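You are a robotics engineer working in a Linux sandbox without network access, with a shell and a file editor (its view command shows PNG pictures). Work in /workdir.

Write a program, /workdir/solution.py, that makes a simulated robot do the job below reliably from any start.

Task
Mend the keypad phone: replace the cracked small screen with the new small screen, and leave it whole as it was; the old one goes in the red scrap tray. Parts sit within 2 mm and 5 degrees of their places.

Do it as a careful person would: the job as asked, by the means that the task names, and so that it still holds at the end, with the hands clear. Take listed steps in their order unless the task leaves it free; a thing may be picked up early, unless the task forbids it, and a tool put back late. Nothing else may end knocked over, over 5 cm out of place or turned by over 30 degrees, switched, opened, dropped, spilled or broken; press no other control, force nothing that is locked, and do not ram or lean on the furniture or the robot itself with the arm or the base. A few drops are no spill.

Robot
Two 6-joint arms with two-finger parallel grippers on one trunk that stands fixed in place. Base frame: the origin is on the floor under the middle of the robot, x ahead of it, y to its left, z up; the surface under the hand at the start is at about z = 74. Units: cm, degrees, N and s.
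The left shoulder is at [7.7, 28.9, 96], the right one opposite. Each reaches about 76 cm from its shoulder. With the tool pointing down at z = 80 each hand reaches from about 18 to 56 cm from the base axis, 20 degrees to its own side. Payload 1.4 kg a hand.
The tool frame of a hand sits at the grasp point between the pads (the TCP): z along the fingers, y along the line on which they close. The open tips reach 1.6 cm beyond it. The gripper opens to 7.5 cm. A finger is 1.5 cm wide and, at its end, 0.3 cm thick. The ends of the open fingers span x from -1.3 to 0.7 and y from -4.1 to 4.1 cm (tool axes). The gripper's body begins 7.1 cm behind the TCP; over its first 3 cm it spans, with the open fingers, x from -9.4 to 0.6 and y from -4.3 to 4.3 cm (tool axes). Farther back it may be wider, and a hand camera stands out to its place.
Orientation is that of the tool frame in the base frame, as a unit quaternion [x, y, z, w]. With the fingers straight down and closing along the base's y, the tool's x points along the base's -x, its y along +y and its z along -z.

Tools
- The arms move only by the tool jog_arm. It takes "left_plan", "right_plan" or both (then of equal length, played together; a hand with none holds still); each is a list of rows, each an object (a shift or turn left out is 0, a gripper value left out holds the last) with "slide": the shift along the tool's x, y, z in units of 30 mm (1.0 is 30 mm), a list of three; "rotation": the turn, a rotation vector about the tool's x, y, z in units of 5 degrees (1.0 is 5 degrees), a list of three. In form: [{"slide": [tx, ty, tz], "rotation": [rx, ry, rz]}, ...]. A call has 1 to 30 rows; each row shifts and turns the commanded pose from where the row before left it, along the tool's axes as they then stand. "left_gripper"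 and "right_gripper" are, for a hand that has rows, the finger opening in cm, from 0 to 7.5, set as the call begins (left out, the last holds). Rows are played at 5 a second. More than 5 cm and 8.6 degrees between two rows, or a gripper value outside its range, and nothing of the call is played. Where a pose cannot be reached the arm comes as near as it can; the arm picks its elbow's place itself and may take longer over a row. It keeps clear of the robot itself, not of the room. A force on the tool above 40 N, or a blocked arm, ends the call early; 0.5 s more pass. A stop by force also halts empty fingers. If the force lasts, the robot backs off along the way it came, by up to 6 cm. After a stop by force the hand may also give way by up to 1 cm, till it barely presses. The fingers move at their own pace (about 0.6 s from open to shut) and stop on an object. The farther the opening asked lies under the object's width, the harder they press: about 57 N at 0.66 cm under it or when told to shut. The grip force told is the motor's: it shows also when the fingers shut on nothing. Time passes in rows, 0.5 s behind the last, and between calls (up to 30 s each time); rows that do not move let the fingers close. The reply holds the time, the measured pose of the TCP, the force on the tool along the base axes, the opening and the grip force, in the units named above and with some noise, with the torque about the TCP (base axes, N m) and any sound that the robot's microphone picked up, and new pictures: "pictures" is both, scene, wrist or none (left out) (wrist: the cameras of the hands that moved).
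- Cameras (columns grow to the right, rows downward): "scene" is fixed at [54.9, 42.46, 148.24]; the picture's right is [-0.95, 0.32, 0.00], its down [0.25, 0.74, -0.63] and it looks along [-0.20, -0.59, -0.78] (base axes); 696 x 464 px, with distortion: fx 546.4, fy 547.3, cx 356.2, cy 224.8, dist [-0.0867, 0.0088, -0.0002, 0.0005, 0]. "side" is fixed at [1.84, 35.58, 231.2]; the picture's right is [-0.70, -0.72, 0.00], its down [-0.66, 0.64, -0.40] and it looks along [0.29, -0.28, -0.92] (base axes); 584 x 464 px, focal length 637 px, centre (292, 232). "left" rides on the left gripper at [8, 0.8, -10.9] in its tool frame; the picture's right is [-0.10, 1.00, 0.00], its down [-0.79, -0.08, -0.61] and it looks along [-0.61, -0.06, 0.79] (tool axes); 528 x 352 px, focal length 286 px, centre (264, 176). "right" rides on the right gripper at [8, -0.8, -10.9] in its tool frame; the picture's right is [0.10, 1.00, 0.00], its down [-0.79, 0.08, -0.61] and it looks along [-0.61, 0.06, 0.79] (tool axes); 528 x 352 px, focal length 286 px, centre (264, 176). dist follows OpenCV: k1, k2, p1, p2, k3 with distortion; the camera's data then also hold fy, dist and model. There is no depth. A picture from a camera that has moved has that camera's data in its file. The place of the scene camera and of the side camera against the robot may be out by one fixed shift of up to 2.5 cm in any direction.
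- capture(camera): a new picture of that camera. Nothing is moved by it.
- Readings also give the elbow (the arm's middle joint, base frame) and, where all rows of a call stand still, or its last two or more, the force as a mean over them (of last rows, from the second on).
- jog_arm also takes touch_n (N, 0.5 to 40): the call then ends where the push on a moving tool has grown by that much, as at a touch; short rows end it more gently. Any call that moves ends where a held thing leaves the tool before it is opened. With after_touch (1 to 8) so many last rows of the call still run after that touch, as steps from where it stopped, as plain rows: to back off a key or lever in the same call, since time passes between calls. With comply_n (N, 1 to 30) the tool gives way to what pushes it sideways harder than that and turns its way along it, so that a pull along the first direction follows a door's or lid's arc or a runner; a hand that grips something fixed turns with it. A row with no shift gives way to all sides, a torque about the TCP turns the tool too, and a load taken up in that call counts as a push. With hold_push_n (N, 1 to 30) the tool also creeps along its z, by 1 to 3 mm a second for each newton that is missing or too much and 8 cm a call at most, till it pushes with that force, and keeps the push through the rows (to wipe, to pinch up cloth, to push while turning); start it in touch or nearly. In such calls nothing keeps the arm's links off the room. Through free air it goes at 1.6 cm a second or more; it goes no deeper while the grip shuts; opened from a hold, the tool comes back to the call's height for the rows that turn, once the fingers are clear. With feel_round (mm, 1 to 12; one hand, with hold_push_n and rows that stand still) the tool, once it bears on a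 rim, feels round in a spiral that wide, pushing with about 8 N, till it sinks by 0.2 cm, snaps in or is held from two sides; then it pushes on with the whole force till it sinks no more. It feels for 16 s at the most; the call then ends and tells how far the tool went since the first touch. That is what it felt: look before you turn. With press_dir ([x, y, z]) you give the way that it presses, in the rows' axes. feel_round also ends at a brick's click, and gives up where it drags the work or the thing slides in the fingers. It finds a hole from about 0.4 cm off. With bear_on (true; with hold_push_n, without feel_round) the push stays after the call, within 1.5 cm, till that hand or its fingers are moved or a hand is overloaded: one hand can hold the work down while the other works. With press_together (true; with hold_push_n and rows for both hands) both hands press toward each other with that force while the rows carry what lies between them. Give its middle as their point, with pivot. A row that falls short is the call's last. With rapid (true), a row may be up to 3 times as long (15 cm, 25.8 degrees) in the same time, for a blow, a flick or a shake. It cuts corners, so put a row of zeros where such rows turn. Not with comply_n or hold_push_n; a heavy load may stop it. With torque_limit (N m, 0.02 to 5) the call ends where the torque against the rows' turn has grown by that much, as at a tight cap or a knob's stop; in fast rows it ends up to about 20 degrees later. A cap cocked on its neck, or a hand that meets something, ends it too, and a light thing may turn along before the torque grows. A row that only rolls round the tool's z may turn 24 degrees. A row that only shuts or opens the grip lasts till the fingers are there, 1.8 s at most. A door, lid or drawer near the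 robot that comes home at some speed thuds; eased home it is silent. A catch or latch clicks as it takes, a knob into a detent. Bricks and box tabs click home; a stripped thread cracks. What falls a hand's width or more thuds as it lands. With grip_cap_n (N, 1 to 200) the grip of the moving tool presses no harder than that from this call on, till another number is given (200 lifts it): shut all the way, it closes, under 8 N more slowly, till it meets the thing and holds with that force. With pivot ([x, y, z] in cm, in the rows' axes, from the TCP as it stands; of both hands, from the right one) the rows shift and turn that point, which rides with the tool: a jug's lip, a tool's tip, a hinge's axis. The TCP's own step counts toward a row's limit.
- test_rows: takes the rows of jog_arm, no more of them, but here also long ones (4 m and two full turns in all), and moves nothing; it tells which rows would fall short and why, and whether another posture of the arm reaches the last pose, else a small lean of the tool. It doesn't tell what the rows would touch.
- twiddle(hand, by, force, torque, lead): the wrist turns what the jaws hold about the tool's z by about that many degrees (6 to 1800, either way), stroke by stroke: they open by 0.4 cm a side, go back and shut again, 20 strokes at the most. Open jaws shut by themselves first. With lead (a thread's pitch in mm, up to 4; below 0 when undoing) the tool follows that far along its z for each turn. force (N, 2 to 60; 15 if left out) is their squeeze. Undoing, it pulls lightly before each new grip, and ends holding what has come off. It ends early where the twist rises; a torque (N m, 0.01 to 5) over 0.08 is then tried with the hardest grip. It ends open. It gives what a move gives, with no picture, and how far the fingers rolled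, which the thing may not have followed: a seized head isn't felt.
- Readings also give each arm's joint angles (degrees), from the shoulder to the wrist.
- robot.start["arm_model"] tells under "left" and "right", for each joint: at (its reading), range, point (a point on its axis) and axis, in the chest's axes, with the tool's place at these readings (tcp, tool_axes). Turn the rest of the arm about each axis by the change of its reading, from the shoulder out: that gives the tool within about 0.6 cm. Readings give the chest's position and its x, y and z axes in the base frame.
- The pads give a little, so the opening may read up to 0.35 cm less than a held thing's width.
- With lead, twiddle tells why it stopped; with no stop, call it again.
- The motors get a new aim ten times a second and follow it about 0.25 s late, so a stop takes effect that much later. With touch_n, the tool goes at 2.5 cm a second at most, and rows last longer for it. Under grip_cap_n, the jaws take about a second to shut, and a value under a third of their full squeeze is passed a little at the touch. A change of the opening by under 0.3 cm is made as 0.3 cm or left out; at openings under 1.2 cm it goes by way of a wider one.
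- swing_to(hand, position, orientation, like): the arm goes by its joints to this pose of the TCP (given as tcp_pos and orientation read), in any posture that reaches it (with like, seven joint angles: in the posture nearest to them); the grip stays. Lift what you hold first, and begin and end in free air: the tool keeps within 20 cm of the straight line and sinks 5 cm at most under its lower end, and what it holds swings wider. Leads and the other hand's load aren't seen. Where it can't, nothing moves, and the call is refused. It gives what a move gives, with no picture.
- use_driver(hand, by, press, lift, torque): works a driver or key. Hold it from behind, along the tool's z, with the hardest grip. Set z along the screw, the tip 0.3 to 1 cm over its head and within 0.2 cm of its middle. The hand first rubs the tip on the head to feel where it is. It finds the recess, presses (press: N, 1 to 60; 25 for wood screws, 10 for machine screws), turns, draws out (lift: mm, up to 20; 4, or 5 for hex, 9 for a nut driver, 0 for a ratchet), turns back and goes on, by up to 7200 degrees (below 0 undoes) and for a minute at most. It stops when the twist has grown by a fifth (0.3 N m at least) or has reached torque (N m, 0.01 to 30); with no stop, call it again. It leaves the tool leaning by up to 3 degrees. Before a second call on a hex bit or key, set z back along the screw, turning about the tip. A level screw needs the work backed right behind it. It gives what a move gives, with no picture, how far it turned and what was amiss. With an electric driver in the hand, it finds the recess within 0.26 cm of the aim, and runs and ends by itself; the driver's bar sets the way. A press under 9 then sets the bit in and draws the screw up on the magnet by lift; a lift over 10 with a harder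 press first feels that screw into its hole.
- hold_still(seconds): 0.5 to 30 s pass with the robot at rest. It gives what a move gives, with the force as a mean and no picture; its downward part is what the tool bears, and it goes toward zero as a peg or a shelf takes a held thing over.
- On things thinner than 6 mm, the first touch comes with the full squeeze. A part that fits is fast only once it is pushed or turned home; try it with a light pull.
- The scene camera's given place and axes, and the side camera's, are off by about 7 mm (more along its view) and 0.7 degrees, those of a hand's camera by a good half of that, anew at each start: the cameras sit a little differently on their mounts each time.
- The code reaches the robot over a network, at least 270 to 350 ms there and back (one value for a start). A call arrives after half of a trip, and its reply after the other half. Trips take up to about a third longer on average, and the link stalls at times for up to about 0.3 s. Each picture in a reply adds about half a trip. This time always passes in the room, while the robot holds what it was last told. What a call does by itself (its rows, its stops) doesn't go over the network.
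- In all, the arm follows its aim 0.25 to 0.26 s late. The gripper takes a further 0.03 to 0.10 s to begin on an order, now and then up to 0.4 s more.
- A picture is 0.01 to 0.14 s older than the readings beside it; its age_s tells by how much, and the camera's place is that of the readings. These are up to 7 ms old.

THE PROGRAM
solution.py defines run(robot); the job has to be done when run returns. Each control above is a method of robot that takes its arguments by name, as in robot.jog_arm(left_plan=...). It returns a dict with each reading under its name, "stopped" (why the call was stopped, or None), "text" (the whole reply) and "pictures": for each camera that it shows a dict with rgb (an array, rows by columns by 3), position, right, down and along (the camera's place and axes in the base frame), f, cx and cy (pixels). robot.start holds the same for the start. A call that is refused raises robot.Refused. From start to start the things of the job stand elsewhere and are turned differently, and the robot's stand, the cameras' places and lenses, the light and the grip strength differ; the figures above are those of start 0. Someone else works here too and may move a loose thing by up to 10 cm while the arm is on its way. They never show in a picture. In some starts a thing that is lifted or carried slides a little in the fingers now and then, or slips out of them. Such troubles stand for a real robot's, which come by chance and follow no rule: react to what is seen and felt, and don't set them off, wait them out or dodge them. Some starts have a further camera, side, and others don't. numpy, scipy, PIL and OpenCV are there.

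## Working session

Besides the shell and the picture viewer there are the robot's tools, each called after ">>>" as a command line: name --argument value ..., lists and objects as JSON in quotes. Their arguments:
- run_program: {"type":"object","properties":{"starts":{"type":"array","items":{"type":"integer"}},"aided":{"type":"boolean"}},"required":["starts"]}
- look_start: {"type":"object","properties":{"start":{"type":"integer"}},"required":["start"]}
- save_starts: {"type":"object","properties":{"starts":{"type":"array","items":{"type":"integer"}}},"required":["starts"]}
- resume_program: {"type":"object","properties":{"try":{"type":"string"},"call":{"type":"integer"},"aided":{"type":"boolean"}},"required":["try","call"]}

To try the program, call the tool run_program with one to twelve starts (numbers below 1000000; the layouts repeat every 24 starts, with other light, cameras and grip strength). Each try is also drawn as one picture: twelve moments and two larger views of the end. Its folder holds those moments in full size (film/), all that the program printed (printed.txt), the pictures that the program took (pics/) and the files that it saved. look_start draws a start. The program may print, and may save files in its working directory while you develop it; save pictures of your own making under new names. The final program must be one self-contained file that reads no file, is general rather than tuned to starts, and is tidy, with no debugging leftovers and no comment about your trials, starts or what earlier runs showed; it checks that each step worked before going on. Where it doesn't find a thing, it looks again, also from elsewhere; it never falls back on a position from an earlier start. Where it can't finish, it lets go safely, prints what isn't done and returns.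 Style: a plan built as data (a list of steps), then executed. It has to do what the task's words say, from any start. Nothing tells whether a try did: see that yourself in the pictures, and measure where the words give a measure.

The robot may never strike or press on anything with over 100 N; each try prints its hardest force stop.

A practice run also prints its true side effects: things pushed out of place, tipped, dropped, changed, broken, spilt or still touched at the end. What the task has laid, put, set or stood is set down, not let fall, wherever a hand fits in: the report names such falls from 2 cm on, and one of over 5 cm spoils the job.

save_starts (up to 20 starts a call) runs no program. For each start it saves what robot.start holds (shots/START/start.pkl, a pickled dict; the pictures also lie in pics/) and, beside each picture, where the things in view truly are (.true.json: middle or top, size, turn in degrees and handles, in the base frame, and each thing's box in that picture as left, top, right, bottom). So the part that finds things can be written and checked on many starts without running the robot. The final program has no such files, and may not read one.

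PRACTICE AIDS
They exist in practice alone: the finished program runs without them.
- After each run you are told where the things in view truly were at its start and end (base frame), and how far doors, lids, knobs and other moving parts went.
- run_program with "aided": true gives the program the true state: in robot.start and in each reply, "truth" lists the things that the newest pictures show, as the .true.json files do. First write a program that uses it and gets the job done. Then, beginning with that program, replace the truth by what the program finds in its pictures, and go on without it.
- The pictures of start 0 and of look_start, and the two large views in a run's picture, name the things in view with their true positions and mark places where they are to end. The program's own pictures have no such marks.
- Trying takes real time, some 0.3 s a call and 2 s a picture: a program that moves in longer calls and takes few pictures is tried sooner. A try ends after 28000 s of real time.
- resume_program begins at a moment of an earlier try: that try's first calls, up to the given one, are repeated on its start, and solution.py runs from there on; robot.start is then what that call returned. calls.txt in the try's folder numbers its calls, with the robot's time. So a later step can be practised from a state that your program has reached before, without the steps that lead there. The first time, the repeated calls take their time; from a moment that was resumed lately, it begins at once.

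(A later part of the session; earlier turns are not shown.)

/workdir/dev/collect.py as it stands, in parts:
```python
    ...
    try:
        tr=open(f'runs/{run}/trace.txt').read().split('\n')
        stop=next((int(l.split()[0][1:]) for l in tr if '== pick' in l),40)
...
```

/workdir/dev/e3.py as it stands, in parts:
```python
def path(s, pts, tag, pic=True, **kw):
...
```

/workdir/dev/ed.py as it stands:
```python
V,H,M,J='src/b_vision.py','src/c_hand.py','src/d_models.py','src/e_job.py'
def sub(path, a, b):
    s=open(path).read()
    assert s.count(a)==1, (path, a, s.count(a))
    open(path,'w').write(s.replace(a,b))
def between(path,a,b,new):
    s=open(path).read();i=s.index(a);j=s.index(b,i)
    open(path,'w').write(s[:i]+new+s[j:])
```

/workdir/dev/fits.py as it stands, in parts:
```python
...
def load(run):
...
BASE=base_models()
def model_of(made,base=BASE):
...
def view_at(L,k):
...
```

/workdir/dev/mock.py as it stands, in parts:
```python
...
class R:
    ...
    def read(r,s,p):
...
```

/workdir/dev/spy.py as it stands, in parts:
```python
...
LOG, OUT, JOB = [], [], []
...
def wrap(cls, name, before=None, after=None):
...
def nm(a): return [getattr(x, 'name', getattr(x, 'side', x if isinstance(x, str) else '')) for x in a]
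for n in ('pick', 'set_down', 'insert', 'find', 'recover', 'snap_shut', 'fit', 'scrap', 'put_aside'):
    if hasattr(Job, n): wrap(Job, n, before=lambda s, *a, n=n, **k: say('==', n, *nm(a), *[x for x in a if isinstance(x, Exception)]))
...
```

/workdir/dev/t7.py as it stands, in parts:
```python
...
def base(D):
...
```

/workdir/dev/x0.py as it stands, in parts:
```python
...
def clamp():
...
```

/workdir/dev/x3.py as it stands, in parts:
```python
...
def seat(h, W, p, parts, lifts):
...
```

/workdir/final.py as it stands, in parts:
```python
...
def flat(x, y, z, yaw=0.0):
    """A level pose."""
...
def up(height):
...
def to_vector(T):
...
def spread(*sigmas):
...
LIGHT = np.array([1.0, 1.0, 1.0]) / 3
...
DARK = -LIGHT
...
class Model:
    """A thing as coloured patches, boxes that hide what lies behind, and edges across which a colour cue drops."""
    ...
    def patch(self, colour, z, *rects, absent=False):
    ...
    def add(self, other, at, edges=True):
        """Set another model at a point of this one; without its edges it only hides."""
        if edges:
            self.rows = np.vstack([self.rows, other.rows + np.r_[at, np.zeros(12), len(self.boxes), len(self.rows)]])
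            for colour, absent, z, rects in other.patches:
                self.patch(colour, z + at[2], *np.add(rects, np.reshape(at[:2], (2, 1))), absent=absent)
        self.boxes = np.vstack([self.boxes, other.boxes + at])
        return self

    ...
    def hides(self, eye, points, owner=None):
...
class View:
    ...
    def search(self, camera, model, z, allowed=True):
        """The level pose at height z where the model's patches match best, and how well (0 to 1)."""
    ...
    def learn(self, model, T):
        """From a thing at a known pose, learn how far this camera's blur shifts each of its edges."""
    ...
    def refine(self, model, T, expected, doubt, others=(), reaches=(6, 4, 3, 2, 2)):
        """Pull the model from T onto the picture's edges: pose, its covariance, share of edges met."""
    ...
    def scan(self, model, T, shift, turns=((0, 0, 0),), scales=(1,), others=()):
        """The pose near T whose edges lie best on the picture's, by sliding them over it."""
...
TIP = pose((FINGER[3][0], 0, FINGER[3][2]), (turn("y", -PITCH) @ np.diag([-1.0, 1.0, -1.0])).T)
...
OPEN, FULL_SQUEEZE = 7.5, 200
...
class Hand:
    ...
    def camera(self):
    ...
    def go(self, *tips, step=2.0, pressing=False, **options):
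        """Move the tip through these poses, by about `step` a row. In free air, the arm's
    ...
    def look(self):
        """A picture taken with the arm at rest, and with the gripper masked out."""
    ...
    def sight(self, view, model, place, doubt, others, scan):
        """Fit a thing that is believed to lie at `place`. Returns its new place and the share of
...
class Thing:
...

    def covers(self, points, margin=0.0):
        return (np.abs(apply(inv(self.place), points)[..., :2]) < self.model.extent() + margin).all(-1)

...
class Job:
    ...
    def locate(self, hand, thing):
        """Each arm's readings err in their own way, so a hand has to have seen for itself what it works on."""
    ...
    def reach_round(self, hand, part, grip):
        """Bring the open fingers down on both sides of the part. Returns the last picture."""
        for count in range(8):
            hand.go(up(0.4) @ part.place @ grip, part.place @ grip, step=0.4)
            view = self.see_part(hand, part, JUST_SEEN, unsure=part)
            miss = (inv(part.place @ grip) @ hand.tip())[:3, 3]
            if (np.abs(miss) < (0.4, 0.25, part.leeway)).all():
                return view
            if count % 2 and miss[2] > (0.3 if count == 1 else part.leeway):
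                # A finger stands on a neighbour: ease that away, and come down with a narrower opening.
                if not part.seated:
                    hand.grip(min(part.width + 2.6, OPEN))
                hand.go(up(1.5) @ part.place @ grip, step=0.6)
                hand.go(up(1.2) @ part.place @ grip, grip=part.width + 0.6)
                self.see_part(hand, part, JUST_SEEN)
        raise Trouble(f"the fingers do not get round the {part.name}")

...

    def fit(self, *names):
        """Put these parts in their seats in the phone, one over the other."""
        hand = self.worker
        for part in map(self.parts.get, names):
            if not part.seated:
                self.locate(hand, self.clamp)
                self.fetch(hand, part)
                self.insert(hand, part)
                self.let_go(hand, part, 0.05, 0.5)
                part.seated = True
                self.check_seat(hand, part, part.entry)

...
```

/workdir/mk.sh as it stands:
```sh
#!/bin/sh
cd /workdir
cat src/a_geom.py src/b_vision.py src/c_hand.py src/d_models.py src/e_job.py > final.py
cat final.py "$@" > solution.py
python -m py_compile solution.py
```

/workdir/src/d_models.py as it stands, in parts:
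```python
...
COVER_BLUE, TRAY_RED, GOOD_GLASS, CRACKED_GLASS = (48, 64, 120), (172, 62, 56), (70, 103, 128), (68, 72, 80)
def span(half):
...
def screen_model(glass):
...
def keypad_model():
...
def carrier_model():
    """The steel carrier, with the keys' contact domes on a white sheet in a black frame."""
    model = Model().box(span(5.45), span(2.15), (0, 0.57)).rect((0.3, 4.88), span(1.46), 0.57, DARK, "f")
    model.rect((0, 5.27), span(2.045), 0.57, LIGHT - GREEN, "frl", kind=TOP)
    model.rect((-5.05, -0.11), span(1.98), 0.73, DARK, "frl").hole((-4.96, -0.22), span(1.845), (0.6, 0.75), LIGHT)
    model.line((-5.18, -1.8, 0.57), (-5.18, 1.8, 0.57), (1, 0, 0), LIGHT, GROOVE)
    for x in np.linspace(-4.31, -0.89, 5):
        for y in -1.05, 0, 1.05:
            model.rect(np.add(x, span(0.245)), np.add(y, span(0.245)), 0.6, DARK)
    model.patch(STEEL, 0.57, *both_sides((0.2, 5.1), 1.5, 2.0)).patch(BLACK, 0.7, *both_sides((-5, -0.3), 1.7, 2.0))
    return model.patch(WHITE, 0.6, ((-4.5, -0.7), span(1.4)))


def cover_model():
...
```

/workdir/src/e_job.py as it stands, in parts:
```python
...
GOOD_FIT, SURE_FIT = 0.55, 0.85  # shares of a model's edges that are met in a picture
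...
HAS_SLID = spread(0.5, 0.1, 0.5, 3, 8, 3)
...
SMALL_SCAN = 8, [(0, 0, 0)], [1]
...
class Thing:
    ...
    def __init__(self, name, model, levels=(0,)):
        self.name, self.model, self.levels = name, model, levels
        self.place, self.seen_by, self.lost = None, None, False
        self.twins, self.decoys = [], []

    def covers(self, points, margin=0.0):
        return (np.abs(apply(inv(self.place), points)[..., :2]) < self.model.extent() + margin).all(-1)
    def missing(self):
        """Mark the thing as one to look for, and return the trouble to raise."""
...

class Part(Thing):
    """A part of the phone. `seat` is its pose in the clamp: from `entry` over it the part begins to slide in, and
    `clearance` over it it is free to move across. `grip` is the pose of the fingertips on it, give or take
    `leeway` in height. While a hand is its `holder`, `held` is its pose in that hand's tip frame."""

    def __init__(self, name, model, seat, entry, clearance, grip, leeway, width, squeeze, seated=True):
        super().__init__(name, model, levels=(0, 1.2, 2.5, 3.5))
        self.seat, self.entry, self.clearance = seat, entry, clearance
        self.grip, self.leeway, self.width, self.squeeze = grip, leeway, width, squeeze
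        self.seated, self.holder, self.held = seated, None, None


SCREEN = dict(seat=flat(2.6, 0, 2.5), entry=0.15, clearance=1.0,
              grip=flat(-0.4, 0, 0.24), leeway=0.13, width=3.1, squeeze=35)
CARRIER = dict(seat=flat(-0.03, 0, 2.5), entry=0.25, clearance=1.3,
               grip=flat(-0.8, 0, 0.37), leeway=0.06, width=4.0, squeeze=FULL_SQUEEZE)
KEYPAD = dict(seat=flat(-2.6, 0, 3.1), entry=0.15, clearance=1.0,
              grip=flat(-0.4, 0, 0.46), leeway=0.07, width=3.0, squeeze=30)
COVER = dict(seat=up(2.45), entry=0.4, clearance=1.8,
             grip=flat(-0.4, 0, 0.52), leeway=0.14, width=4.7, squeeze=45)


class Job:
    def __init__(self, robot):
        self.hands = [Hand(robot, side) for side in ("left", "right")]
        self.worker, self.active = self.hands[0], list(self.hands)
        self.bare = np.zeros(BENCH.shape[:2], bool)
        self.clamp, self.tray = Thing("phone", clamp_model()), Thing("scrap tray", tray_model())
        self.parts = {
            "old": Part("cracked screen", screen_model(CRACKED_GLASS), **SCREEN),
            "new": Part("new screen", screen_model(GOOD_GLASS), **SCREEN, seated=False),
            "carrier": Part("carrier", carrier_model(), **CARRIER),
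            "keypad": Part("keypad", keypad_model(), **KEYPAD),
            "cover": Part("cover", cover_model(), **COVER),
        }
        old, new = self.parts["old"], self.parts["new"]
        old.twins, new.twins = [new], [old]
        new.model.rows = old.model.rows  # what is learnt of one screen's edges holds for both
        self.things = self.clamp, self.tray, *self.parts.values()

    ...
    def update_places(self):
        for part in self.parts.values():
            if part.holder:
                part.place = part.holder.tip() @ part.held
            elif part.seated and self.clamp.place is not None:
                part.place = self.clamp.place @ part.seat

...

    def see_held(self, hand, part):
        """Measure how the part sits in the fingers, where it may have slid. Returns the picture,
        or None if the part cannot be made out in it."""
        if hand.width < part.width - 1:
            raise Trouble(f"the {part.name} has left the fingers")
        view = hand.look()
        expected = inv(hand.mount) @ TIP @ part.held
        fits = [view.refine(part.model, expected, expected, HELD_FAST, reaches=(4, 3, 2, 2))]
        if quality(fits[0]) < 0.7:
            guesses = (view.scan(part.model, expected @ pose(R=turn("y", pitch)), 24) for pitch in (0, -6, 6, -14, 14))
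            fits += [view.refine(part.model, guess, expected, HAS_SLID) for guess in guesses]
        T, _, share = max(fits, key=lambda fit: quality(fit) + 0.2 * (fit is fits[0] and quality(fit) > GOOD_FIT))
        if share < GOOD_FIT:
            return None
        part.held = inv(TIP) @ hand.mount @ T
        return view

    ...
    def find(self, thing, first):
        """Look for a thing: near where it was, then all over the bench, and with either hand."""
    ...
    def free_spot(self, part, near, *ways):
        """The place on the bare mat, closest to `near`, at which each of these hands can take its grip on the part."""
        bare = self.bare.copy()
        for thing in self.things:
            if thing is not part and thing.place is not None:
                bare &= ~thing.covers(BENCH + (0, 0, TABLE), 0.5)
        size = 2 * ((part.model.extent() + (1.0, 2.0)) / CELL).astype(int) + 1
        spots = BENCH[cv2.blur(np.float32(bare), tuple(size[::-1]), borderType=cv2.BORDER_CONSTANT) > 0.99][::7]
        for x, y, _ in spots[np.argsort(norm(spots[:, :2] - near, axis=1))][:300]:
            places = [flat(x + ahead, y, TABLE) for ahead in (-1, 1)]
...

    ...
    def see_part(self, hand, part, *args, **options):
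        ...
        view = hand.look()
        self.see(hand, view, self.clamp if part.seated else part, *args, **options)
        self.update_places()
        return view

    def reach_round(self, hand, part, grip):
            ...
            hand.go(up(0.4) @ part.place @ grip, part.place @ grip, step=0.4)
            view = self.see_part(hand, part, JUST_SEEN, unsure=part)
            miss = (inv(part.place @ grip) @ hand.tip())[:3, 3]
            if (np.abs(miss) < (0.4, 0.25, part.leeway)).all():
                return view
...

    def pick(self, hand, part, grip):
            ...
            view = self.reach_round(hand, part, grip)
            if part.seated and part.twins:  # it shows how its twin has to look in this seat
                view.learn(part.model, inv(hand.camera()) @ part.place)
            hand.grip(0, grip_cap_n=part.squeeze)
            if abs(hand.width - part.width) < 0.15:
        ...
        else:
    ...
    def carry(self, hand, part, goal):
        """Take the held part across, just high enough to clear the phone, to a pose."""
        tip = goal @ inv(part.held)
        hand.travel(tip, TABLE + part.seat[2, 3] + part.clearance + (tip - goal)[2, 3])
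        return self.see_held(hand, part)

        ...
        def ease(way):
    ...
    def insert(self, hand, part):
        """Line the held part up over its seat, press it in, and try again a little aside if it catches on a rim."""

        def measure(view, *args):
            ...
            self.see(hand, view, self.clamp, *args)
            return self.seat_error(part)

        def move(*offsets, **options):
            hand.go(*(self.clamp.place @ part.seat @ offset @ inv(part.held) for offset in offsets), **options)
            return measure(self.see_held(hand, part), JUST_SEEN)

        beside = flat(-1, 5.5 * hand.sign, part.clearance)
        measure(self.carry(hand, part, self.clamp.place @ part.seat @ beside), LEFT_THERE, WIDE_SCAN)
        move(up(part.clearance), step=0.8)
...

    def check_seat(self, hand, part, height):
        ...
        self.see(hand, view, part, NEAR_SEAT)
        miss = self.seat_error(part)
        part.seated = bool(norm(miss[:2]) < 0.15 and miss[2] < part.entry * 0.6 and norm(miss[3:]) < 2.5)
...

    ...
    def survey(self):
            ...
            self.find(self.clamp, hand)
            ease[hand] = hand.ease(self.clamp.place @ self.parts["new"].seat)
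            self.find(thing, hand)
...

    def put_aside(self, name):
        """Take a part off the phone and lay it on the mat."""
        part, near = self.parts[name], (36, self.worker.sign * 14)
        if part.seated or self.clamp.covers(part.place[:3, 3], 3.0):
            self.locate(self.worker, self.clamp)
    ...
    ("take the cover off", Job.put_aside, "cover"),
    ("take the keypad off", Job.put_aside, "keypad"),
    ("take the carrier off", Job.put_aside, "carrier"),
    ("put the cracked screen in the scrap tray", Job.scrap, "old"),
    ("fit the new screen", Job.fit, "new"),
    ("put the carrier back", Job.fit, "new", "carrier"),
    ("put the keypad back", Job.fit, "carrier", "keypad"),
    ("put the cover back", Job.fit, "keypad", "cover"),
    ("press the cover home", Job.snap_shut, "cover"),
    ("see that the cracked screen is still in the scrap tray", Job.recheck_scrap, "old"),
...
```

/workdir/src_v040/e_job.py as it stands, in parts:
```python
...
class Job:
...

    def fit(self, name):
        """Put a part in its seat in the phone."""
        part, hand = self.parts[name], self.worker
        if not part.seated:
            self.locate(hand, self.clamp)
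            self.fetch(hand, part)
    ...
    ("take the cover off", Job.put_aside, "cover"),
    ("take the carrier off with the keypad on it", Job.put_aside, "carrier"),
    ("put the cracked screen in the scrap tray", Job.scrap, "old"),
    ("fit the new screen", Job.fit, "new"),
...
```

```bash
cd /workdir && cat > dev/klearn.py <<'EOF'
import sys,glob,re;sys.path.insert(0,'dev')
from fits import *
np.set_printoptions(precision=2,suppress=True,linewidth=190)
NEAR=spread(0.2,0.2,0.2,2,2,2);SEAT=flat(-2.6,0,3.1)
for f in sorted(glob.glob('runs/043*/log.pkl')):
    run=f.split('/')[1];L=load(run);tr=open(f'runs/{run}/trace.txt').read().split('\n')
    a=next(i for i,t in enumerate(tr) if re.search('== pick \w+ keypad',t))
    b=next(i for i in range(a,len(tr)) if ' grip ' in tr[i])
    ks=[int(t.split()[0][1:]) for t in tr[a:b] if 'see phone' in t]
    checks=[(int(t.split()[0][1:]),t[t.index('true'):]) for t in tr if re.search('see keypad.*seat',t)]
    print(run)
    for k,true in checks:
        out=[]
        for src in (None,ks[0],ks[-1]):
            m=keypad_model()
            if src:
                x=max(L[src-1]['fits'],key=lambda x:x['share'])
                v=view_at(L,src)
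                made=[(n,at,e and n!='keypad') for n,at,e in x['made']]
                T=v.refine(model_of(made),x['T'],x['T'],spread(.1,.1,.1,.1,.1,.2))[0]
                v.learn(m,T@SEAT)
            P=max((x for x in L[k-1]['fits'] if x['made'][0][0]=='phone'),key=lambda x:x['share'])['T']@SEAT
            T,_,s=view_at(L,k).refine(m,P,P,NEAR)
            out.append(to_vector(inv(P)@T)[[0,1,2,3,4]])
        print('  ',k,*out,true)
EOF
python dev/klearn.py; python dev/edgestat.py keypad 043
```

```text
043_start0
   206 [ 0.03 -0.06  0.    0.27 -0.2 ] [ 0.04 -0.06  0.01  0.28 -0.09] [ 0.05 -0.06 -0.01  0.29 -0.03] true [48.5, -6.1, 77.4] 0.0 0
043_start1
   213 [ 0.02 -0.02  0.12 -0.26 -0.97] [ 0.1  -0.03  0.06 -0.31 -1.15] [ 0.09 -0.03  0.06 -0.28 -0.87] true [48.5, 4.0, 77.5] 0.0 1
   241 [-0.05  0.01  0.06 -0.22  0.09] [ 0.03  0.01  0.   -0.33 -0.01] [ 0.03  0.01 -0.   -0.33  0.27] true [48.4, 4.0, 77.4] 0.0 0
043_start2
   206 [0.01 0.04 0.02 0.41 0.05] [ 0.07  0.05 -0.02  0.39 -0.05] [ 0.05  0.04 -0.02  0.29  0.31] true [48.5, -5.9, 77.4] 0.0 0
043_start3
   202 [0.02 0.04 0.01 0.37 0.03] [0.04 0.04 0.01 0.33 0.12] [ 0.06  0.04 -0.03  0.36  0.22] true [48.5, -5.9, 77.4] 0.0 0
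043_start4
   235 [-0.14 -0.01  0.11 -0.24  0.39] [-0.   -0.01  0.02 -0.14  0.09] [-0.01 -0.02  0.01 -0.15  0.38] true [48.4, 9.0, 77.4] 1.0 0
   271 [-0.11  0.03  0.11 -0.22  0.27] [ 0.03  0.03  0.01 -0.16 -0.  ] [ 0.03  0.03 -0.01 -0.13  0.27] true [48.4, 9.0, 77.4] 0.0 0
   371 [-0.07 -0.    0.12 -0.16  0.4 ] [ 0.05 -0.01  0.   -0.25  0.21] [ 0.05 -0.01 -0.01 -0.19  0.41] true [48.5, 9.0, 77.4] 0.0 0
   419 [-0.08  0.    0.09 -0.24  0.18] [ 0.06 -0.   -0.01 -0.23 -0.1 ] [ 0.05 -0.   -0.02 -0.19  0.18] true [48.5, 9.0, 77.4] 0.0 0
   449 [-0.08  0.02  0.09 -0.26  0.37] [ 0.06  0.02 -0.01 -0.31  0.13] [ 0.06  0.02 -0.02 -0.25  0.35] true [48.5, 9.0, 77.4] 0.0 0
043_start5
   237 [-0.01  0.03  0.02 -0.16  0.04] [ 0.04  0.03  0.   -0.13  0.01] [ 0.05  0.02 -0.03 -0.19  0.22] true [48.4, 4.0, 77.4] 0.0 0
043_start6
   223 [-0.05  0.01  0.11 -0.07 -0.53] [ 0.06  0.01  0.04 -0.09 -0.68] [ 0.06  0.01  0.03 -0.04 -0.47] true [48.5, 14.0, 77.5] 0.0 1
   251 [-0.07 -0.03  0.08 -0.11  0.18] [ 0.04 -0.03  0.01 -0.09  0.03] [ 0.04 -0.03 -0.   -0.1   0.26] true [48.5, 14.0, 77.4] 0.0 0
043_start7
   227 [-0.04 -0.01  0.04 -0.03  0.01] [ 0.02 -0.02 -0.   -0.05  0.05] [ 0.02 -0.02 -0.02 -0.01  0.28] true [48.4, 4.0, 77.4] 0.0 0
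mat 113 share [0.812 0.866 0.986] shift [-0.003 -0.     0.003  0.008 -0.015  0.003] sd [0.02  0.002 0.015 0.029 0.094 0.065]
phone 153 share [0.814 0.836 0.942] shift [ 0.004 -0.    -0.002  0.001 -0.076  0.   ] sd [0.012 0.001 0.01  0.022 0.118 0.036]
   0 at [-2.06  0.    0.54] out [-1  0] k0 mat n113 met 1.00 off 0.11+-0.06 px (0.008 cm) | phone n153 met 1.00 off 0.11+-0.05 px (0.007 cm)
  14 at [ 0.   -1.56  0.54] out [ 0 -1] k0 mat n113 met 1.00 off -0.02+-0.04 px (-0.001 cm) | phone n153 met 1.00 off -0.03+-0.05 px (-0.001 cm)
  33 at [0.   1.56 0.54] out [0 1] k0 mat n113 met 1.00 off 0.04+-0.05 px (0.002 cm) | phone n153 met 1.00 off 0.04+-0.06 px (0.002 cm)
  52 at [0.935 1.045 0.54 ] out [-1  0] k0 mat n113 met 1.00 off -0.19+-0.12 px (-0.019 cm) | phone n153 met 1.00 off -0.22+-0.15 px (-0.021 cm)
  56 at [1.47  1.045 0.54 ] out [1 0] k0 mat n113 met 0.99 off -0.41+-0.13 px (-0.042 cm) | phone n153 met 0.99 off -0.37+-0.11 px (-0.038 cm)
  60 at [-0.55   0.527  0.54 ] out [0 1] k3 mat n113 met 1.00 off -0.07+-0.07 px (-0.004 cm) | phone n153 met 1.00 off -0.10+-0.06 px (-0.005 cm)
  74 at [ 0.935 -1.045  0.54 ] out [-1  0] k0 mat n113 met 1.00 off -0.02+-0.08 px (-0.002 cm) | phone n153 met 1.00 off -0.09+-0.10 px (-0.008 cm)
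  78 at [ 1.47  -1.045  0.54 ] out [1 0] k0 mat n113 met 1.00 off -0.16+-0.12 px (-0.017 cm) | phone n153 met 1.00 off -0.15+-0.09 px (-0.015 cm)
  82 at [-0.55  -0.527  0.54 ] out [0 1] k3 mat n113 met 1.00 off 0.03+-0.05 px (0.001 cm) | phone n153 met 1.00 off 0.07+-0.06 px (0.004 cm)
  96 at [-1.337  0.     0.54 ] out [1 0] k3 mat n113 met 0.99 off 0.07+-0.13 px (0.006 cm) | phone n153 met 1.00 off 0.03+-0.04 px (0.002 cm)
 110 at [-0.585  0.     0.54 ] out [1 0] k3 mat n113 met 0.87 off 0.29+-0.32 px (0.025 cm) | phone n153 met 0.63 off 0.53+-0.38 px (0.044 cm)
 124 at [0.167 0.    0.54 ] out [1 0] k3 mat n113 met 0.99 off 0.03+-0.07 px (0.002 cm) | phone n153 met 1.00 off 0.04+-0.10 px (0.003 cm)/workdir/dev/klearn.py:7: SyntaxWarning: invalid escape sequence '\w'
  a=next(i for i,t in enumerate(tr) if re.search('== pick \w+ keypad',t))
```

```bash
cd /workdir && grep -h "see carrier.*seat" runs/043*/trace.txt | sed 's/tip.*seat/seat/' | cut -c1-120; python dev/edgestat.py carrier 043; python - <<'EOF'
import sys,glob,re;sys.path.insert(0,'dev')
from fits import *
np.set_printoptions(precision=2,suppress=True,linewidth=190)
NEAR=spread(0.2,0.2,0.2,2,2,2);SEAT=flat(0,0,2.5)
# the carrier in its first seat, against the clamp alone
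for f in sorted(glob.glob('runs/043*/log.pkl')):
    run=f.split('/')[1];L=load(run);tr=open(f'runs/{run}/trace.txt').read().split('\n')
    a=next(i for i,t in enumerate(tr) if re.search(r'== pick \w+ carrier',t))
    b=next(i for i in range(a,len(tr)) if ' grip ' in tr[i])
    ks=[int(t.split()[0][1:]) for t in tr[a:b] if 'see phone' in t]
    out=[]
    for k in ks[0],ks[-1]:
        x=max(L[k-1]['fits'],key=lambda x:x['share']);v=view_at(L,k)
        made=[(n,at,e and n!='carrier') for n,at,e in x['made']]
        P=v.refine(model_of(made),x['T'],x['T'],spread(.1,.1,.1,.1,.1,.2))[0]@SEAT
        T,_,s=v.refine(BASE['carrier'],P,P,NEAR)
        out+=[to_vector(inv(P)@T),round(s,2)]
    print(run,*out)
EOF
```

```text
#180 see carrier 0.95 seat [ 0.09  0.03 -0.06 -0.01 -0.4   0.02] true [51.0, -6.0, 76.9] 0.0 0
#183 see carrier 0.98 seat [ 0.06 -0.03 -0.05 -0.03 -0.45  0.03] true [51.0, 4.0, 76.9] 0.0 0
#172 see carrier 0.98 seat [ 0.06  0.02 -0.08  0.18 -0.45 -0.03] true [51.0, -6.0, 76.9] 0.0 0
#180 see carrier 0.97 seat [ 0.08  0.02 -0.05  0.07 -0.39  0.15] true [51.0, -6.0, 76.9] 0.0 0
#205 see carrier 0.89 seat [ 0.02 -0.01 -0.02 -0.12 -0.29 -0.15] true [51.0, 9.0, 76.9] 0.0 0
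#199 see carrier 0.97 seat [ 0.03  0.01 -0.07 -0.18 -0.37  0.11] true [51.0, 4.0, 76.9] 0.0 0
#191 see carrier 1.00 seat [ 0.04  0.02 -0.05 -0.02 -0.4   0.12] true [51.0, 14.0, 76.9] 0.0 0
#185 see carrier 0.99 seat [ 0.03 -0.   -0.07 -0.1  -0.41 -0.07] true [51.0, 4.0, 76.9] 0.0 0
mat 77 share [0.826 0.843 0.994] shift [ 0.001 -0.    -0.    -0.01   0.002  0.002] sd [0.007 0.002 0.005 0.062 0.039 0.042]
phone 42 share [0.839 0.854 0.938] shift [ 0.002  0.    -0.002 -0.    -0.01   0.004] sd [0.004 0.002 0.003 0.026 0.018 0.033]
   0 at [ 4.88 -0.    0.57] out [1 0] k0 mat n77 met 1.00 off 0.02+-0.13 px (0.002 cm) | phone n42 met 1.00 off 0.03+-0.09 px (0.004 cm)
  13 at [ 5.27 -0.    0.57] out [1 0] k1 mat n77 met 0.96 off 0.01+-0.15 px (0.002 cm) | phone n42 met 0.79 off -0.20+-0.21 px (-0.030 cm)
  32 at [ 2.635 -2.045  0.57 ] out [ 0 -1] k1 mat n77 met 0.89 off -0.08+-0.24 px (-0.005 cm) | phone n42 met 0.66 off -0.23+-0.52 px (-0.016 cm)
  57 at [2.635 2.045 0.57 ] out [0 1] k1 mat n75 met 0.97 off -0.05+-0.19 px (-0.003 cm) | phone n36 met 0.93 off -0.07+-0.26 px (-0.005 cm)
  82 at [-0.11 -0.    0.73] out [1 0] k0 mat n77 met 1.00 off -0.02+-0.09 px (-0.002 cm) | phone n42 met 1.00 off 0.03+-0.10 px (0.002 cm)
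 100 at [-2.58 -1.98  0.73] out [ 0 -1] k0 mat n77 met 0.94 off 0.09+-0.29 px (0.004 cm) | phone n42 met 0.84 off 0.19+-0.61 px (0.009 cm)
 123 at [-2.58  1.98  0.73] out [0 1] k0 mat n77 met 0.96 off 0.08+-0.24 px (0.004 cm) | phone n42 met 0.91 off -0.12+-0.26 px (-0.006 cm)
 146 at [-4.96 -0.    0.75] out [1 0] k1 mat n77 met 1.00 off 0.00+-0.10 px (-0.000 cm) | phone n42 met 1.00 off -0.02+-0.10 px (-0.001 cm)
 241 at [-0.22 -0.    0.6 ] out [-1  0] k2 mat n77 met 1.00 off -0.11+-0.07 px (-0.011 cm) | phone n42 met 1.00 off -0.14+-0.09 px (-0.013 cm)
 258 at [-2.59  -1.845  0.6  ] out [0 1] k2 mat n77 met 1.00 off 0.08+-0.08 px (0.004 cm) | phone n42 met 1.00 off 0.03+-0.10 px (0.001 cm)
 280 at [-2.59   1.845  0.6  ] out [ 0 -1] k2 mat n77 met 1.00 off 0.10+-0.07 px (0.004 cm) | phone n42 met 1.00 off 0.03+-0.09 px (0.001 cm)
 302 at [-5.18  0.    0.57] out [1 0] k3 mat n77 met 1.00 off 0.24+-0.10 px (0.011 cm) | phone n42 met 1.00 off 0.14+-0.09 px (0.007 cm)
small [-1.  0.  0.] mat 1155 met 1.00 off 0.11+-0.14 (0.006 cm)
small [-1.  0.  0.] phone 630 met 1.00 off 0.08+-0.13 (0.004 cm)
small [ 0. -1.  0.] mat 1155 met 1.00 off -0.01+-0.12 (-0.001 cm)
small [ 0. -1.  0.] phone 630 met 1.00 off -0.01+-0.13 (-0.001 cm)
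small [0. 1. 0.] mat 1155 met 1.00 off 0.01+-0.13 (0.000 cm)
small [0. 1. 0.] phone 630 met 1.00 off 0.02+-0.14 (0.000 cm)
small [1. 0. 0.] mat 1155 met 0.99 off -0.08+-0.15 (-0.005 cm)
small [1. 0. 0.] phone 630 met 0.97 off -0.01+-0.25 (0.001 cm)
043_start0 [ 0.04 -0.01 -0.07 -0.32 -0.27  0.04] 0.97 [ 0.03 -0.02 -0.02 -0.3  -0.34 -0.05] 0.87
043_start1 [ 0.03 -0.01 -0.07 -0.29 -0.27  0.06] 1.0 [ 0.03 -0.01 -0.03 -0.14 -0.34  0.14] 0.94
043_start2 [ 0.08  0.02 -0.11  0.32 -0.37 -0.09] 0.98 [ 0.06  0.01 -0.04  0.2  -0.44 -0.13] 0.92
043_start3 [ 0.04  0.01 -0.07  0.17 -0.31 -0.07] 0.94 [ 0.05  0.01 -0.03  0.05 -0.36 -0.15] 0.94
043_start4 [ 0.03  0.01 -0.03  0.01 -0.22  0.  ] 0.9 [ 0.02  0.01 -0.02  0.1  -0.35  0.11] 0.9
043_start5 [ 0.08 -0.02 -0.09 -0.42 -0.38  0.  ] 0.99 [ 0.03 -0.01 -0.04 -0.4  -0.5   0.07] 0.97
043_start6 [-0.05  0.02 -0.02  0.39 -0.11 -0.02] 0.94 [-0.03  0.02 -0.02  0.37 -0.25  0.06] 0.9
043_start7 [ 0.04  0.02 -0.06  0.16 -0.27  0.02] 1.0 [ 0.01  0.02 -0.03  0.21 -0.33  0.17] 0.94
```

```bash
cd /workdir && cp -r src dev/src_separate && python - <<'EOF'
exec(open('dev/ed.py').read())
# vision: a composite only needs edges and boxes
sub(V,'''            for colour, absent, z, rects in other.patches:
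                self.patch(colour, z + at[2], *np.add(rects, np.reshape(at[:2], (2, 1))), absent=absent)
''','')
sub(M,'(0.6, 0.75), LIGHT)','(0.57, 0.73), LIGHT)')
sub(M,'np.linspace(-4.31, -0.89, 5)','np.linspace(-4.3, -0.88, 5)')
sub(M,'np.add(y, span(0.245)), 0.6, DARK)','np.add(y, span(0.245)), 0.57, DARK)')
sub(J,'''        self.twins, self.decoys = [], []

''','''        self.riders, self.twins, self.decoys = [], [], []

    def shape(self, unsure=None):
        """The thing's model with the parts that sit on it; one whose seating is unsure only hides."""
        model = Model().add(self.model, (0, 0, 0))
        for part in self.riders:
            if part.seated:
                model.add(part.shape(unsure), part.seat[:3, 3], edges=part is not unsure)
        return model

''')
between(J,'class Part(Thing)','class Job','''class Part(Thing):
    """A part of the phone. `seat` is its pose on its `base`: from `entry` over it the part begins to slide in, and
    `clearance` over it it is free to move across. `grip` is the pose of the fingertips on it, give or take
    `leeway` in height. While a hand is its `holder`, `held` is its pose in that hand's tip frame."""

    def __init__(self, name, model, base, seat, entry, clearance, grip, leeway, width, squeeze, seated=True):
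        super().__init__(name, model, levels=(0, 1.2, 2.5, 3.5))
        self.base, self.seat, self.entry, self.clearance = base, seat, entry, clearance
        self.grip, self.leeway, self.width, self.squeeze = grip, leeway, width, squeeze
        self.seated, self.holder, self.held = seated, None, None
        base.riders.append(self)

    def home(self):
        return self.base.place @ self.seat

    def seat_error(self):
        return to_vector(inv(self.home()) @ self.place)


BOARD = 2.5  # the height of the phone's board over the bench
SCREEN = dict(seat=flat(2.6, 0, BOARD), entry=0.15, clearance=1.0,
              grip=flat(-0.4, 0, 0.24), leeway=0.13, width=3.1, squeeze=35)
CARRIER = dict(seat=up(BOARD), entry=0.25, clearance=1.3,
               grip=flat(-0.8, 0, 0.37), leeway=0.06, width=4.0, squeeze=FULL_SQUEEZE)
KEYPAD = dict(seat=flat(-2.6, 0, 0.6), entry=0.08, clearance=1.6,
              grip=flat(-0.4, 0, 0.46), leeway=0.07, width=3.0, squeeze=30)
COVER = dict(seat=up(BOARD - 0.05), entry=0.4, clearance=1.8,
             grip=flat(-0.4, 0, 0.52), leeway=0.14, width=4.7, squeeze=45)


''')
between(J,'        self.parts = {','        old.twins, new.twins','''        old = Part("cracked screen", screen_model(CRACKED_GLASS), self.clamp, **SCREEN)
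        new = Part("new screen", screen_model(GOOD_GLASS), self.clamp, **SCREEN, seated=False)
        carrier = Part("carrier", carrier_model(), self.clamp, **CARRIER)
        keypad = Part("keypad", keypad_model(), carrier, **KEYPAD)
        cover = Part("cover", cover_model(), self.clamp, **COVER)
        self.parts = dict(old=old, new=new, carrier=carrier, keypad=keypad, cover=cover)
''')
between(J,'            elif part.seated and self.clamp.place','    def see_held','''            elif part.seated and part.base.place is not None:
                part.place = part.home()

    def fits(self, hand, view, thing, doubt, scan=SMALL_SCAN, unsure=None):
        """Fit a thing in the picture near its known place; tells whether it is there."""
        self.update_places()
        held = [(part.shape(), inv(hand.camera()) @ part.place) for part in self.parts.values() if part.holder]
        place, share = hand.sight(view, thing.shape(unsure), thing.place, doubt, held, scan)
        if share > GOOD_FIT:
            thing.place, thing.seen_by = place, hand
            self.update_places()
        return share > GOOD_FIT

    def see(self, hand, view, thing, *args, unsure=None):
        """Fit a thing that has to be there. A part without which the phone does fit has left its seat."""
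        if self.fits(hand, view, thing, *args, unsure=unsure):
            return
        for part in reversed(self.parts.values()) if thing is self.clamp and not unsure else ():
            if part.seated and self.fits(hand, view, thing, *args, unsure=part):
                part.seated = False
                raise part.missing()
        raise thing.missing()

''')
sub(J,'''        view = hand.look()
        expected = inv(hand.mount) @ TIP @ part.held
        fits = [view.refine(part.model, expected,''','''        view, model = hand.look(), part.shape()
        expected = inv(hand.mount) @ TIP @ part.held
        fits = [view.refine(model, expected,''')
sub(J,'view.scan(part.model, expected @','view.scan(model, expected @')
sub(J,'view.refine(part.model, guess, expected, HAS_SLID)','view.refine(model, guess, expected, HAS_SLID)')
sub(J,'''        self.see(hand, view, self.clamp if part.seated else part, *args, **options)
        self.update_places()
        return view''','''        self.see(hand, view, self.clamp if part.seated else part, *args, **options)
        return view''')
sub(J,'''            if part.seated and part.twins:  # it shows how its twin has to look in this seat
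                view.learn(part.model, inv(hand.camera()) @ part.place)
''','''            for shown in [part] if part.twins else part.riders:  # learn how a screen or the keypad looks in its seat
                if part.seated and shown.seated:
                    view.learn(shown.model, inv(hand.camera()) @ shown.place)
''')
sub(J,'TABLE + part.seat[2, 3] + part.clearance','TABLE + BOARD + part.clearance')
sub(J,'return self.seat_error(part)','return part.seat_error()')
sub(J,'hand.go(*(self.clamp.place @ part.seat @ offset','hand.go(*(part.home() @ offset')
sub(J,'self.carry(hand, part, self.clamp.place @ part.seat @ beside)','self.carry(hand, part, part.home() @ beside)')
sub(J,'''unsure=part)
        self.update_places()
        part.seated = False''','''unsure=part)
        part.seated = False''')
sub(J,'miss = self.seat_error(part)','miss = part.seat_error()')
sub(J,'''        for thing in self.things:
            if thing.lost:
                self.find(thing, self.active[0])

''','''        self.rescue_keypad()
        for thing in self.things:
            if thing.lost:
                self.find(thing, self.active[0])

    def rescue_keypad(self):
        """The keypad lies loosely in the carrier's frame. Once the carrier has fallen or been moved, the keypad
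        is no longer trusted to sit there: it is laid aside, to be fitted by itself."""
        keypad, carrier = self.parts["keypad"], self.parts["carrier"]
        if keypad.lost or keypad.seated and carrier.lost:
            keypad.seated, keypad.lost = False, True
            self.find(keypad, self.active[0])
            if carrier.lost:
                carrier.place = keypad.place @ inv(keypad.seat)
        if not keypad.seated:
            self.put_aside("keypad")

''')
sub(J,'hand.ease(self.clamp.place @ self.parts["new"].seat)','hand.ease(self.parts["new"].home())')
sub(J,'if part.seated or self.clamp.covers(part.place[:3, 3], 3.0):','if part.seated or part.base.covers(part.place[:3, 3], 3.0):')
sub(J,'''    ("take the keypad off", Job.put_aside, "keypad"),
    ("take the carrier off", Job.put_aside, "carrier"),
''','''    ("take the carrier off with the keypad on it", Job.put_aside, "carrier"),
''')
sub(J,'''    ("put the carrier back", Job.fit, "new", "carrier"),
    ("put the keypad back", Job.fit, "carrier", "keypad"),
    ("put the cover back", Job.fit, "keypad", "cover"),
''','''    ("put the carrier and the keypad back", Job.fit, "new", "carrier", "keypad"),
    ("put the cover back", Job.fit, "carrier", "keypad", "cover"),
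''')
EOF
sed -n '/def snap_shut/,/^PLAN/p' src/e_job.py; grep -n "seat\b\|made" dev/spy.py | cut -c1-220
```

```text
    def snap_shut(self, name):
        """Press the part home with shut fingers, on the bridge between its windows, and see that it is flush."""
        part, hand = self.parts[name], self.worker
        self.fit(name)
        bridge = part.seat @ flat(0.15, 0, 1.1)
        self.take_turn(hand)
        hand.travel(up(2.5) @ self.clamp.place @ bridge, FREE_HEIGHT, grip=0)
        hand.grip(0)
        self.see(hand, hand.look(), self.clamp, LEFT_THERE, WIDE_SCAN, unsure=part)
        for lift in 0.8, 0.3:
            hand.go(up(lift) @ self.clamp.place @ bridge, step=0.4)
            self.see(hand, hand.look(), self.clamp, JUST_SEEN, unsure=part)
        for push in 18, 22, 26, 30:
            hand.play([STILL] * 5, hold_push_n=push, press_dir=list(hand.tool()[:3, :3].T @ (0, 0, -1.0)))
            if "snap" in hand.reply["text"]:
                break
        for lift in 2.5, 2.0:
            hand.go(up(lift) @ self.clamp.place @ bridge, step=0.6)
        hand.grip(OPEN)
        self.check_seat(hand, part, 0.06)


PLAN = [
35:    if LOG: LOG[-1]["fits"].append(dict(T=r[0], share=r[2], made=made(model), others=[(made(m), t) for m, t in (a[2] if len(a) > 2 else k.get("others", ()))]))
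36:def made(m):
39:    return [(made(o)[0][0], tuple(at), e) for o, at, e in m.made]
40:wrap(Model, 'add', before=lambda m, o, at, edges=True: m.__dict__.setdefault('made', []).append((o, at, edges)))
44:    if isinstance(t, Part) and (t.seated or a[0] is NEAR_SEAT): txt += ' seat %s' % to_vector(inv(j.clamp.place @ t.seat) @ t.place)
47:        if p.seated and t is j.clamp and abs(h.width - p.width - 1.1) < .2: txt += ' tip/%s %s' % (p.name, to_vector(inv(j.clamp.place @ p.seat @ p.grip) @ h.tip())[:3])
48:        if p.holder and t is j.clamp: txt += ' %s %s F %s' % (p.name, to_vector(inv(j.clamp.place @ p.seat) @ h.tip() @ p.held), h.reply[h.side + '_force'])
```

```bash
cd /workdir && python - <<'EOF'
exec(open('dev/ed.py').read())
between(J,'    def see(self','    def see_held','''    def see(self, hand, view, thing, *args, unsure=None):
        """Fit a thing that has to be there. If it fits only without the part on top of it, that has left its seat."""
        if not self.fits(hand, view, thing, *args, unsure=unsure):
            top = thing.top()
            if top is not thing and not unsure and self.fits(hand, view, thing, *args, unsure=top):
                top.seated, thing = False, top
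            raise thing.missing()

''')
sub(J,'''    def covers(self, points''','''    def top(self):
        """The uppermost part that sits on the thing, or else the thing itself."""
        return next((part.top() for part in reversed(self.riders) if part.seated), self)

    def covers(self, points''')
between(J,'    def fit(self, *names)','            if not part.seated:\n                self.locate(hand, self.clamp)','''    def fit(self, name):
        """Put a part in its seat in the phone, and before it any that has come off from under it."""
        hand = self.worker
        for part in map(self.parts.get, STACK[:STACK.index(name) + 1]):
''')
sub(J,'''             grip=flat(-0.4, 0, 0.52), leeway=0.14, width=4.7, squeeze=45)
''','''             grip=flat(-0.4, 0, 0.52), leeway=0.14, width=4.7, squeeze=45)
STACK = "new", "carrier", "keypad", "cover"  # the mended phone, from its board up
''')
sub(J,'''    ("put the carrier and the keypad back", Job.fit, "new", "carrier", "keypad"),
    ("put the cover back", Job.fit, "carrier", "keypad", "cover"),
''','''    ("put the carrier back", Job.fit, "carrier"),
    ("put the keypad back if it has come off the carrier", Job.fit, "keypad"),
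    ("put the cover back", Job.fit, "cover"),
''')
sub(J,'bridge = part.seat @ flat(0.15, 0, 1.1)','bridge = flat(0.15, 0, 1.1)')
s=open(J).read();s=s.replace('@ self.clamp.place @ bridge','@ part.home() @ bridge');open(J,'w').write(s)
S='dev/spy.py'
between(S,'def made(m):',"wrap(Model, 'add'",'''def made(m, at=(0, 0, 0), e=True):
    for t in JOB[0].things:
        if t.model is m: return [(t.name, tuple(at), e)]
    return [x for o, a, f in m.made for x in made(o, np.add(at, a), e and f)]
''')
s=open(S).read();s=s.replace('j.clamp.place @ t.seat','t.home()').replace('j.clamp.place @ p.seat','p.home()').replace("'fit', 'scrap'","'fit', 'scrap'")
s=s.replace("if p.seated and t is j.clamp and abs","if p.seated and p is t.top() and t is j.clamp and abs").replace("if p.seated and p is t.top() and","if p.seated and (p is t.top() or p.riders and t.top() in p.riders) and")
open(S,'w').write(s)
EOF
./mk.sh dev/spy.py && echo ok && awk 'length>120' final.py
```

```text
ok
```

>>> run_program --starts '[0,1,4,6,221,228]'

```text
start 0: the program ran to its end; ended at 356 s after 236 calls; force stops 0; side effects: none; picture: runs/044_start0/film.png
truly, at the start (base frame, cm): new small screen middle [45.9, 14.4, 75.3], turned -119.0 degrees; steel carrier middle [51.0, -6.0, 76.9], turned -90.0 degrees; keypad middle [48.4, -6.0, 77.4], turned -90.0 degrees; keypad phone body middle [51.0, -6.0, 76.3], turned -90.0 degrees; blue phone cover middle [51.0, -6.0, 77.0], turned -90.0 degrees; cracked small screen middle [53.6, -6.0, 76.8], turned -90.0 degrees; red scrap tray top [51.7, -27.1, 74.4], turned -114.0 degrees; blue parts tray middle [45.9, 14.4, 74.5], turned -119.0 degrees; red scrap tray middle [51.7, -27.1, 74.5], turned -114.0 degrees; phone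 clamp middle [51.0, -6.0, 75.2], turned -90.0 degrees
truly, at the end (base frame, cm): new small screen middle [53.6, -6.0, 76.8], turned -90.0 degrees; steel carrier middle [51.0, -6.0, 76.9], turned -90.0 degrees; keypad middle [48.4, -6.0, 77.4], turned -90.0 degrees; keypad phone body middle [51.0, -6.0, 76.3], turned -90.0 degrees; blue phone cover middle [51.0, -6.0, 77.0], turned -90.0 degrees; cracked small screen middle [51.8, -27.2, 74.6], turned -85.0 degrees; red scrap tray top [51.7, -27.1, 74.4], turned -114.0 degrees; blue parts tray middle [45.9, 14.4, 74.5], turned -119.0 degrees; red scrap tray middle [51.7, -27.1, 74.5], turned -114.0 degrees; phone clamp middle [51.0, -6.0, 75.2], turned -90.0 degrees
fit the new screen: the new screen is not where it was
The phone is mended.

start 1: the program ran to its end; ended at 340 s after 232 calls; force stops 0; side effects: none; picture: runs/044_start1/film.png
truly, at the start (base frame, cm): new small screen middle [45.0, 26.5, 75.3], turned -55.0 degrees; steel carrier middle [51.0, 4.0, 76.9], turned -90.0 degrees; keypad middle [48.4, 4.0, 77.4], turned -90.0 degrees; keypad phone body middle [51.0, 4.0, 76.3], turned -90.0 degrees; blue phone cover middle [51.0, 4.0, 77.0], turned -90.0 degrees; cracked small screen middle [53.6, 4.0, 76.8], turned -90.0 degrees; red scrap tray top [49.3, -20.8, 74.4], turned -79.0 degrees; blue parts tray middle [45.0, 26.5, 74.5], turned -55.0 degrees; phone clamp middle [51.0, 4.0, 75.2], turned -90.0 degrees; red scrap tray middle [49.3, -20.8, 74.5], turned -79.0 degrees
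truly, at the end (base frame, cm): new small screen middle [53.6, 4.0, 76.8], turned -90.0 degrees; steel carrier middle [51.0, 4.0, 76.9], turned -90.0 degrees; keypad middle [48.4, 4.0, 77.4], turned -90.0 degrees; keypad phone body middle [51.0, 4.0, 76.3], turned -90.0 degrees; blue phone cover middle [51.0, 4.0, 77.0], turned -90.0 degrees; cracked small screen middle [49.3, -20.9, 74.6], turned -79.0 degrees; red scrap tray top [49.3, -20.8, 74.4], turned -79.0 degrees; blue parts tray middle [45.0, 26.5, 74.5], turned -55.0 degrees; red scrap tray middle [49.3, -20.8, 74.5], turned -79.0 degrees; phone clamp middle [51.0, 4.0, 75.2], turned -90.0 degrees
The phone is mended.

start 4: the program ran to its end; ended at 389 s after 260 calls; force stops 0; side effects: none; picture: runs/044_start4/film.png
truly, at the start (base frame, cm): new small screen middle [46.1, 28.3, 75.3], turned -105.0 degrees; steel carrier middle [51.0, 9.0, 76.9], turned -90.0 degrees; keypad middle [48.4, 9.0, 77.4], turned -90.0 degrees; keypad phone body middle [51.0, 9.0, 76.3], turned -90.0 degrees; blue phone cover middle [51.0, 9.0, 77.0], turned -90.0 degrees; cracked small screen middle [53.6, 9.0, 76.8], turned -90.0 degrees; red scrap tray top [52.9, -7.7, 74.4], turned -94.0 degrees; blue parts tray middle [46.1, 28.3, 74.5], turned -105.0 degrees; phone clamp middle [51.0, 9.0, 75.2], turned -90.0 degrees; red scrap tray middle [52.9, -7.7, 74.5], turned -94.0 degrees
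truly, at the end (base frame, cm): new small screen middle [53.6, 9.0, 76.8], turned -90.0 degrees; steel carrier middle [51.0, 9.0, 76.9], turned -90.0 degrees; keypad middle [48.4, 9.0, 77.4], turned -90.0 degrees; keypad phone body middle [51.0, 9.0, 76.3], turned -90.0 degrees; blue phone cover middle [51.0, 9.0, 77.0], turned -90.0 degrees; cracked small screen middle [52.8, -7.8, 74.6], turned -66.0 degrees; red scrap tray top [52.9, -7.7, 74.4], turned -94.0 degrees; blue parts tray middle [46.1, 28.3, 74.5], turned -105.0 degrees; phone clamp middle [51.0, 9.0, 75.2], turned -90.0 degrees; red scrap tray middle [52.9, -7.7, 74.5], turned -94.0 degrees
The phone is mended.

start 6: the program ran to its end; ended at 362 s after 231 calls; force stops 0; side effects: none; picture: runs/044_start6/film.png
truly, at the start (base frame, cm): new small screen middle [49.3, 38.7, 75.3], turned -103.0 degrees; steel carrier middle [51.0, 14.0, 76.9], turned -90.0 degrees; keypad middle [48.4, 14.0, 77.4], turned -90.0 degrees; keypad phone body middle [51.0, 14.0, 76.3], turned -90.0 degrees; blue phone cover middle [51.0, 14.0, 77.0], turned -90.0 degrees; cracked small screen middle [53.6, 14.0, 76.8], turned -90.0 degrees; red scrap tray top [52.6, -9.0, 74.4], turned -114.0 degrees; phone clamp middle [51.0, 14.0, 75.2], turned -90.0 degrees; blue parts tray middle [49.3, 38.7, 74.5], turned -103.0 degrees; red scrap tray middle [52.6, -9.0, 74.5], turned -114.0 degrees; keypad phone leaflet middle [77.2, 18.4, 87.3], turned -83.0 degrees
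truly, at the end (base frame, cm): new small screen middle [53.6, 14.0, 76.8], turned -90.0 degrees; steel carrier middle [51.0, 14.0, 76.9], turned -90.0 degrees; keypad middle [48.4, 14.0, 77.4], turned -90.0 degrees; keypad phone body middle [51.0, 14.0, 76.3], turned -90.0 degrees; blue phone cover middle [51.0, 14.0, 77.0], turned -90.0 degrees; cracked small screen middle [52.5, -9.1, 74.6], turned -64.0 degrees; red scrap tray top [52.6, -9.0, 74.4], turned -114.0 degrees; blue parts tray middle [49.3, 38.7, 74.5], turned -103.0 degrees; phone clamp middle [51.0, 14.0, 75.2], turned -90.0 degrees; red scrap tray middle [52.6, -9.0, 74.5], turned -114.0 degrees
The phone is mended.

start 221: the program ran to its end; ended at 353 s after 239 calls; force stops 0; side effects: none; picture: runs/044_start221/film.png
truly, at the start (base frame, cm): new small screen middle [48.8, 18.1, 75.3], turned -85.0 degrees; steel carrier middle [51.0, 4.0, 76.9], turned -90.0 degrees; keypad middle [48.4, 4.0, 77.4], turned -90.0 degrees; keypad phone body middle [51.0, 4.0, 76.3], turned -90.0 degrees; blue phone cover middle [51.0, 4.0, 77.0], turned -90.0 degrees; cracked small screen middle [53.6, 4.0, 76.8], turned -90.0 degrees; red scrap tray top [53.1, -16.7, 74.4], turned -80.0 degrees; blue parts tray middle [48.8, 18.1, 74.5], turned -85.0 degrees; phone clamp middle [51.0, 4.0, 75.2], turned -90.0 degrees; red scrap tray middle [53.1, -16.7, 74.5], turned -80.0 degrees
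truly, at the end (base frame, cm): new small screen middle [53.6, 4.0, 76.8], turned -90.0 degrees; steel carrier middle [51.0, 4.0, 76.9], turned -90.0 degrees; keypad middle [48.4, 4.0, 77.4], turned -90.0 degrees; keypad phone body middle [51.0, 4.0, 76.3], turned -90.0 degrees; blue phone cover middle [51.0, 4.0, 77.0], turned -90.0 degrees; cracked small screen middle [53.3, -16.9, 74.6], turned -75.0 degrees; red scrap tray top [53.1, -16.7, 74.4], turned -80.0 degrees; blue parts tray middle [48.8, 18.1, 74.5], turned -85.0 degrees; red scrap tray middle [53.1, -16.7, 74.5], turned -80.0 degrees; phone clamp middle [51.0, 4.0, 75.2], turned -90.0 degrees
The phone is mended.

start 228: the program ran to its end; ended at 269 s after 180 calls; force stops 0; side effects: none; picture: runs/044_start228/film.png
truly, at the start (base frame, cm): new small screen middle [50.0, 27.4, 75.3], turned -94.0 degrees; steel carrier middle [51.0, 14.0, 76.9], turned -90.0 degrees; keypad middle [48.4, 14.0, 77.4], turned -90.0 degrees; keypad phone body middle [51.0, 14.0, 76.3], turned -90.0 degrees; blue phone cover middle [51.0, 14.0, 77.0], turned -90.0 degrees; cracked small screen middle [53.6, 14.0, 76.8], turned -90.0 degrees; red scrap tray top [45.8, -1.9, 74.4], turned -120.0 degrees; blue parts tray middle [50.0, 27.4, 74.5], turned -94.0 degrees; red scrap tray middle [45.8, -1.9, 74.5], turned -120.0 degrees; phone clamp middle [51.0, 14.0, 75.2], turned -90.0 degrees
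truly, at the end (base frame, cm): new small screen middle [53.6, 14.0, 76.8], turned -90.0 degrees; steel carrier middle [51.0, 14.0, 76.9], turned -90.0 degrees; keypad middle [48.4, 14.0, 77.4], turned -90.0 degrees; keypad phone body middle [51.0, 14.0, 76.3], turned -90.0 degrees; blue phone cover middle [51.0, 14.0, 77.0], turned -90.0 degrees; cracked small screen middle [45.8, -1.9, 74.6], turned -130.0 degrees; red scrap tray top [45.8, -1.9, 74.4], turned -120.0 degrees; blue parts tray middle [50.0, 27.4, 74.5], turned -94.0 degrees; phone clamp middle [51.0, 14.0, 75.2], turned -90.0 degrees; red scrap tray middle [45.8, -1.9, 74.5], turned -120.0 degrees
The phone is mended.
```

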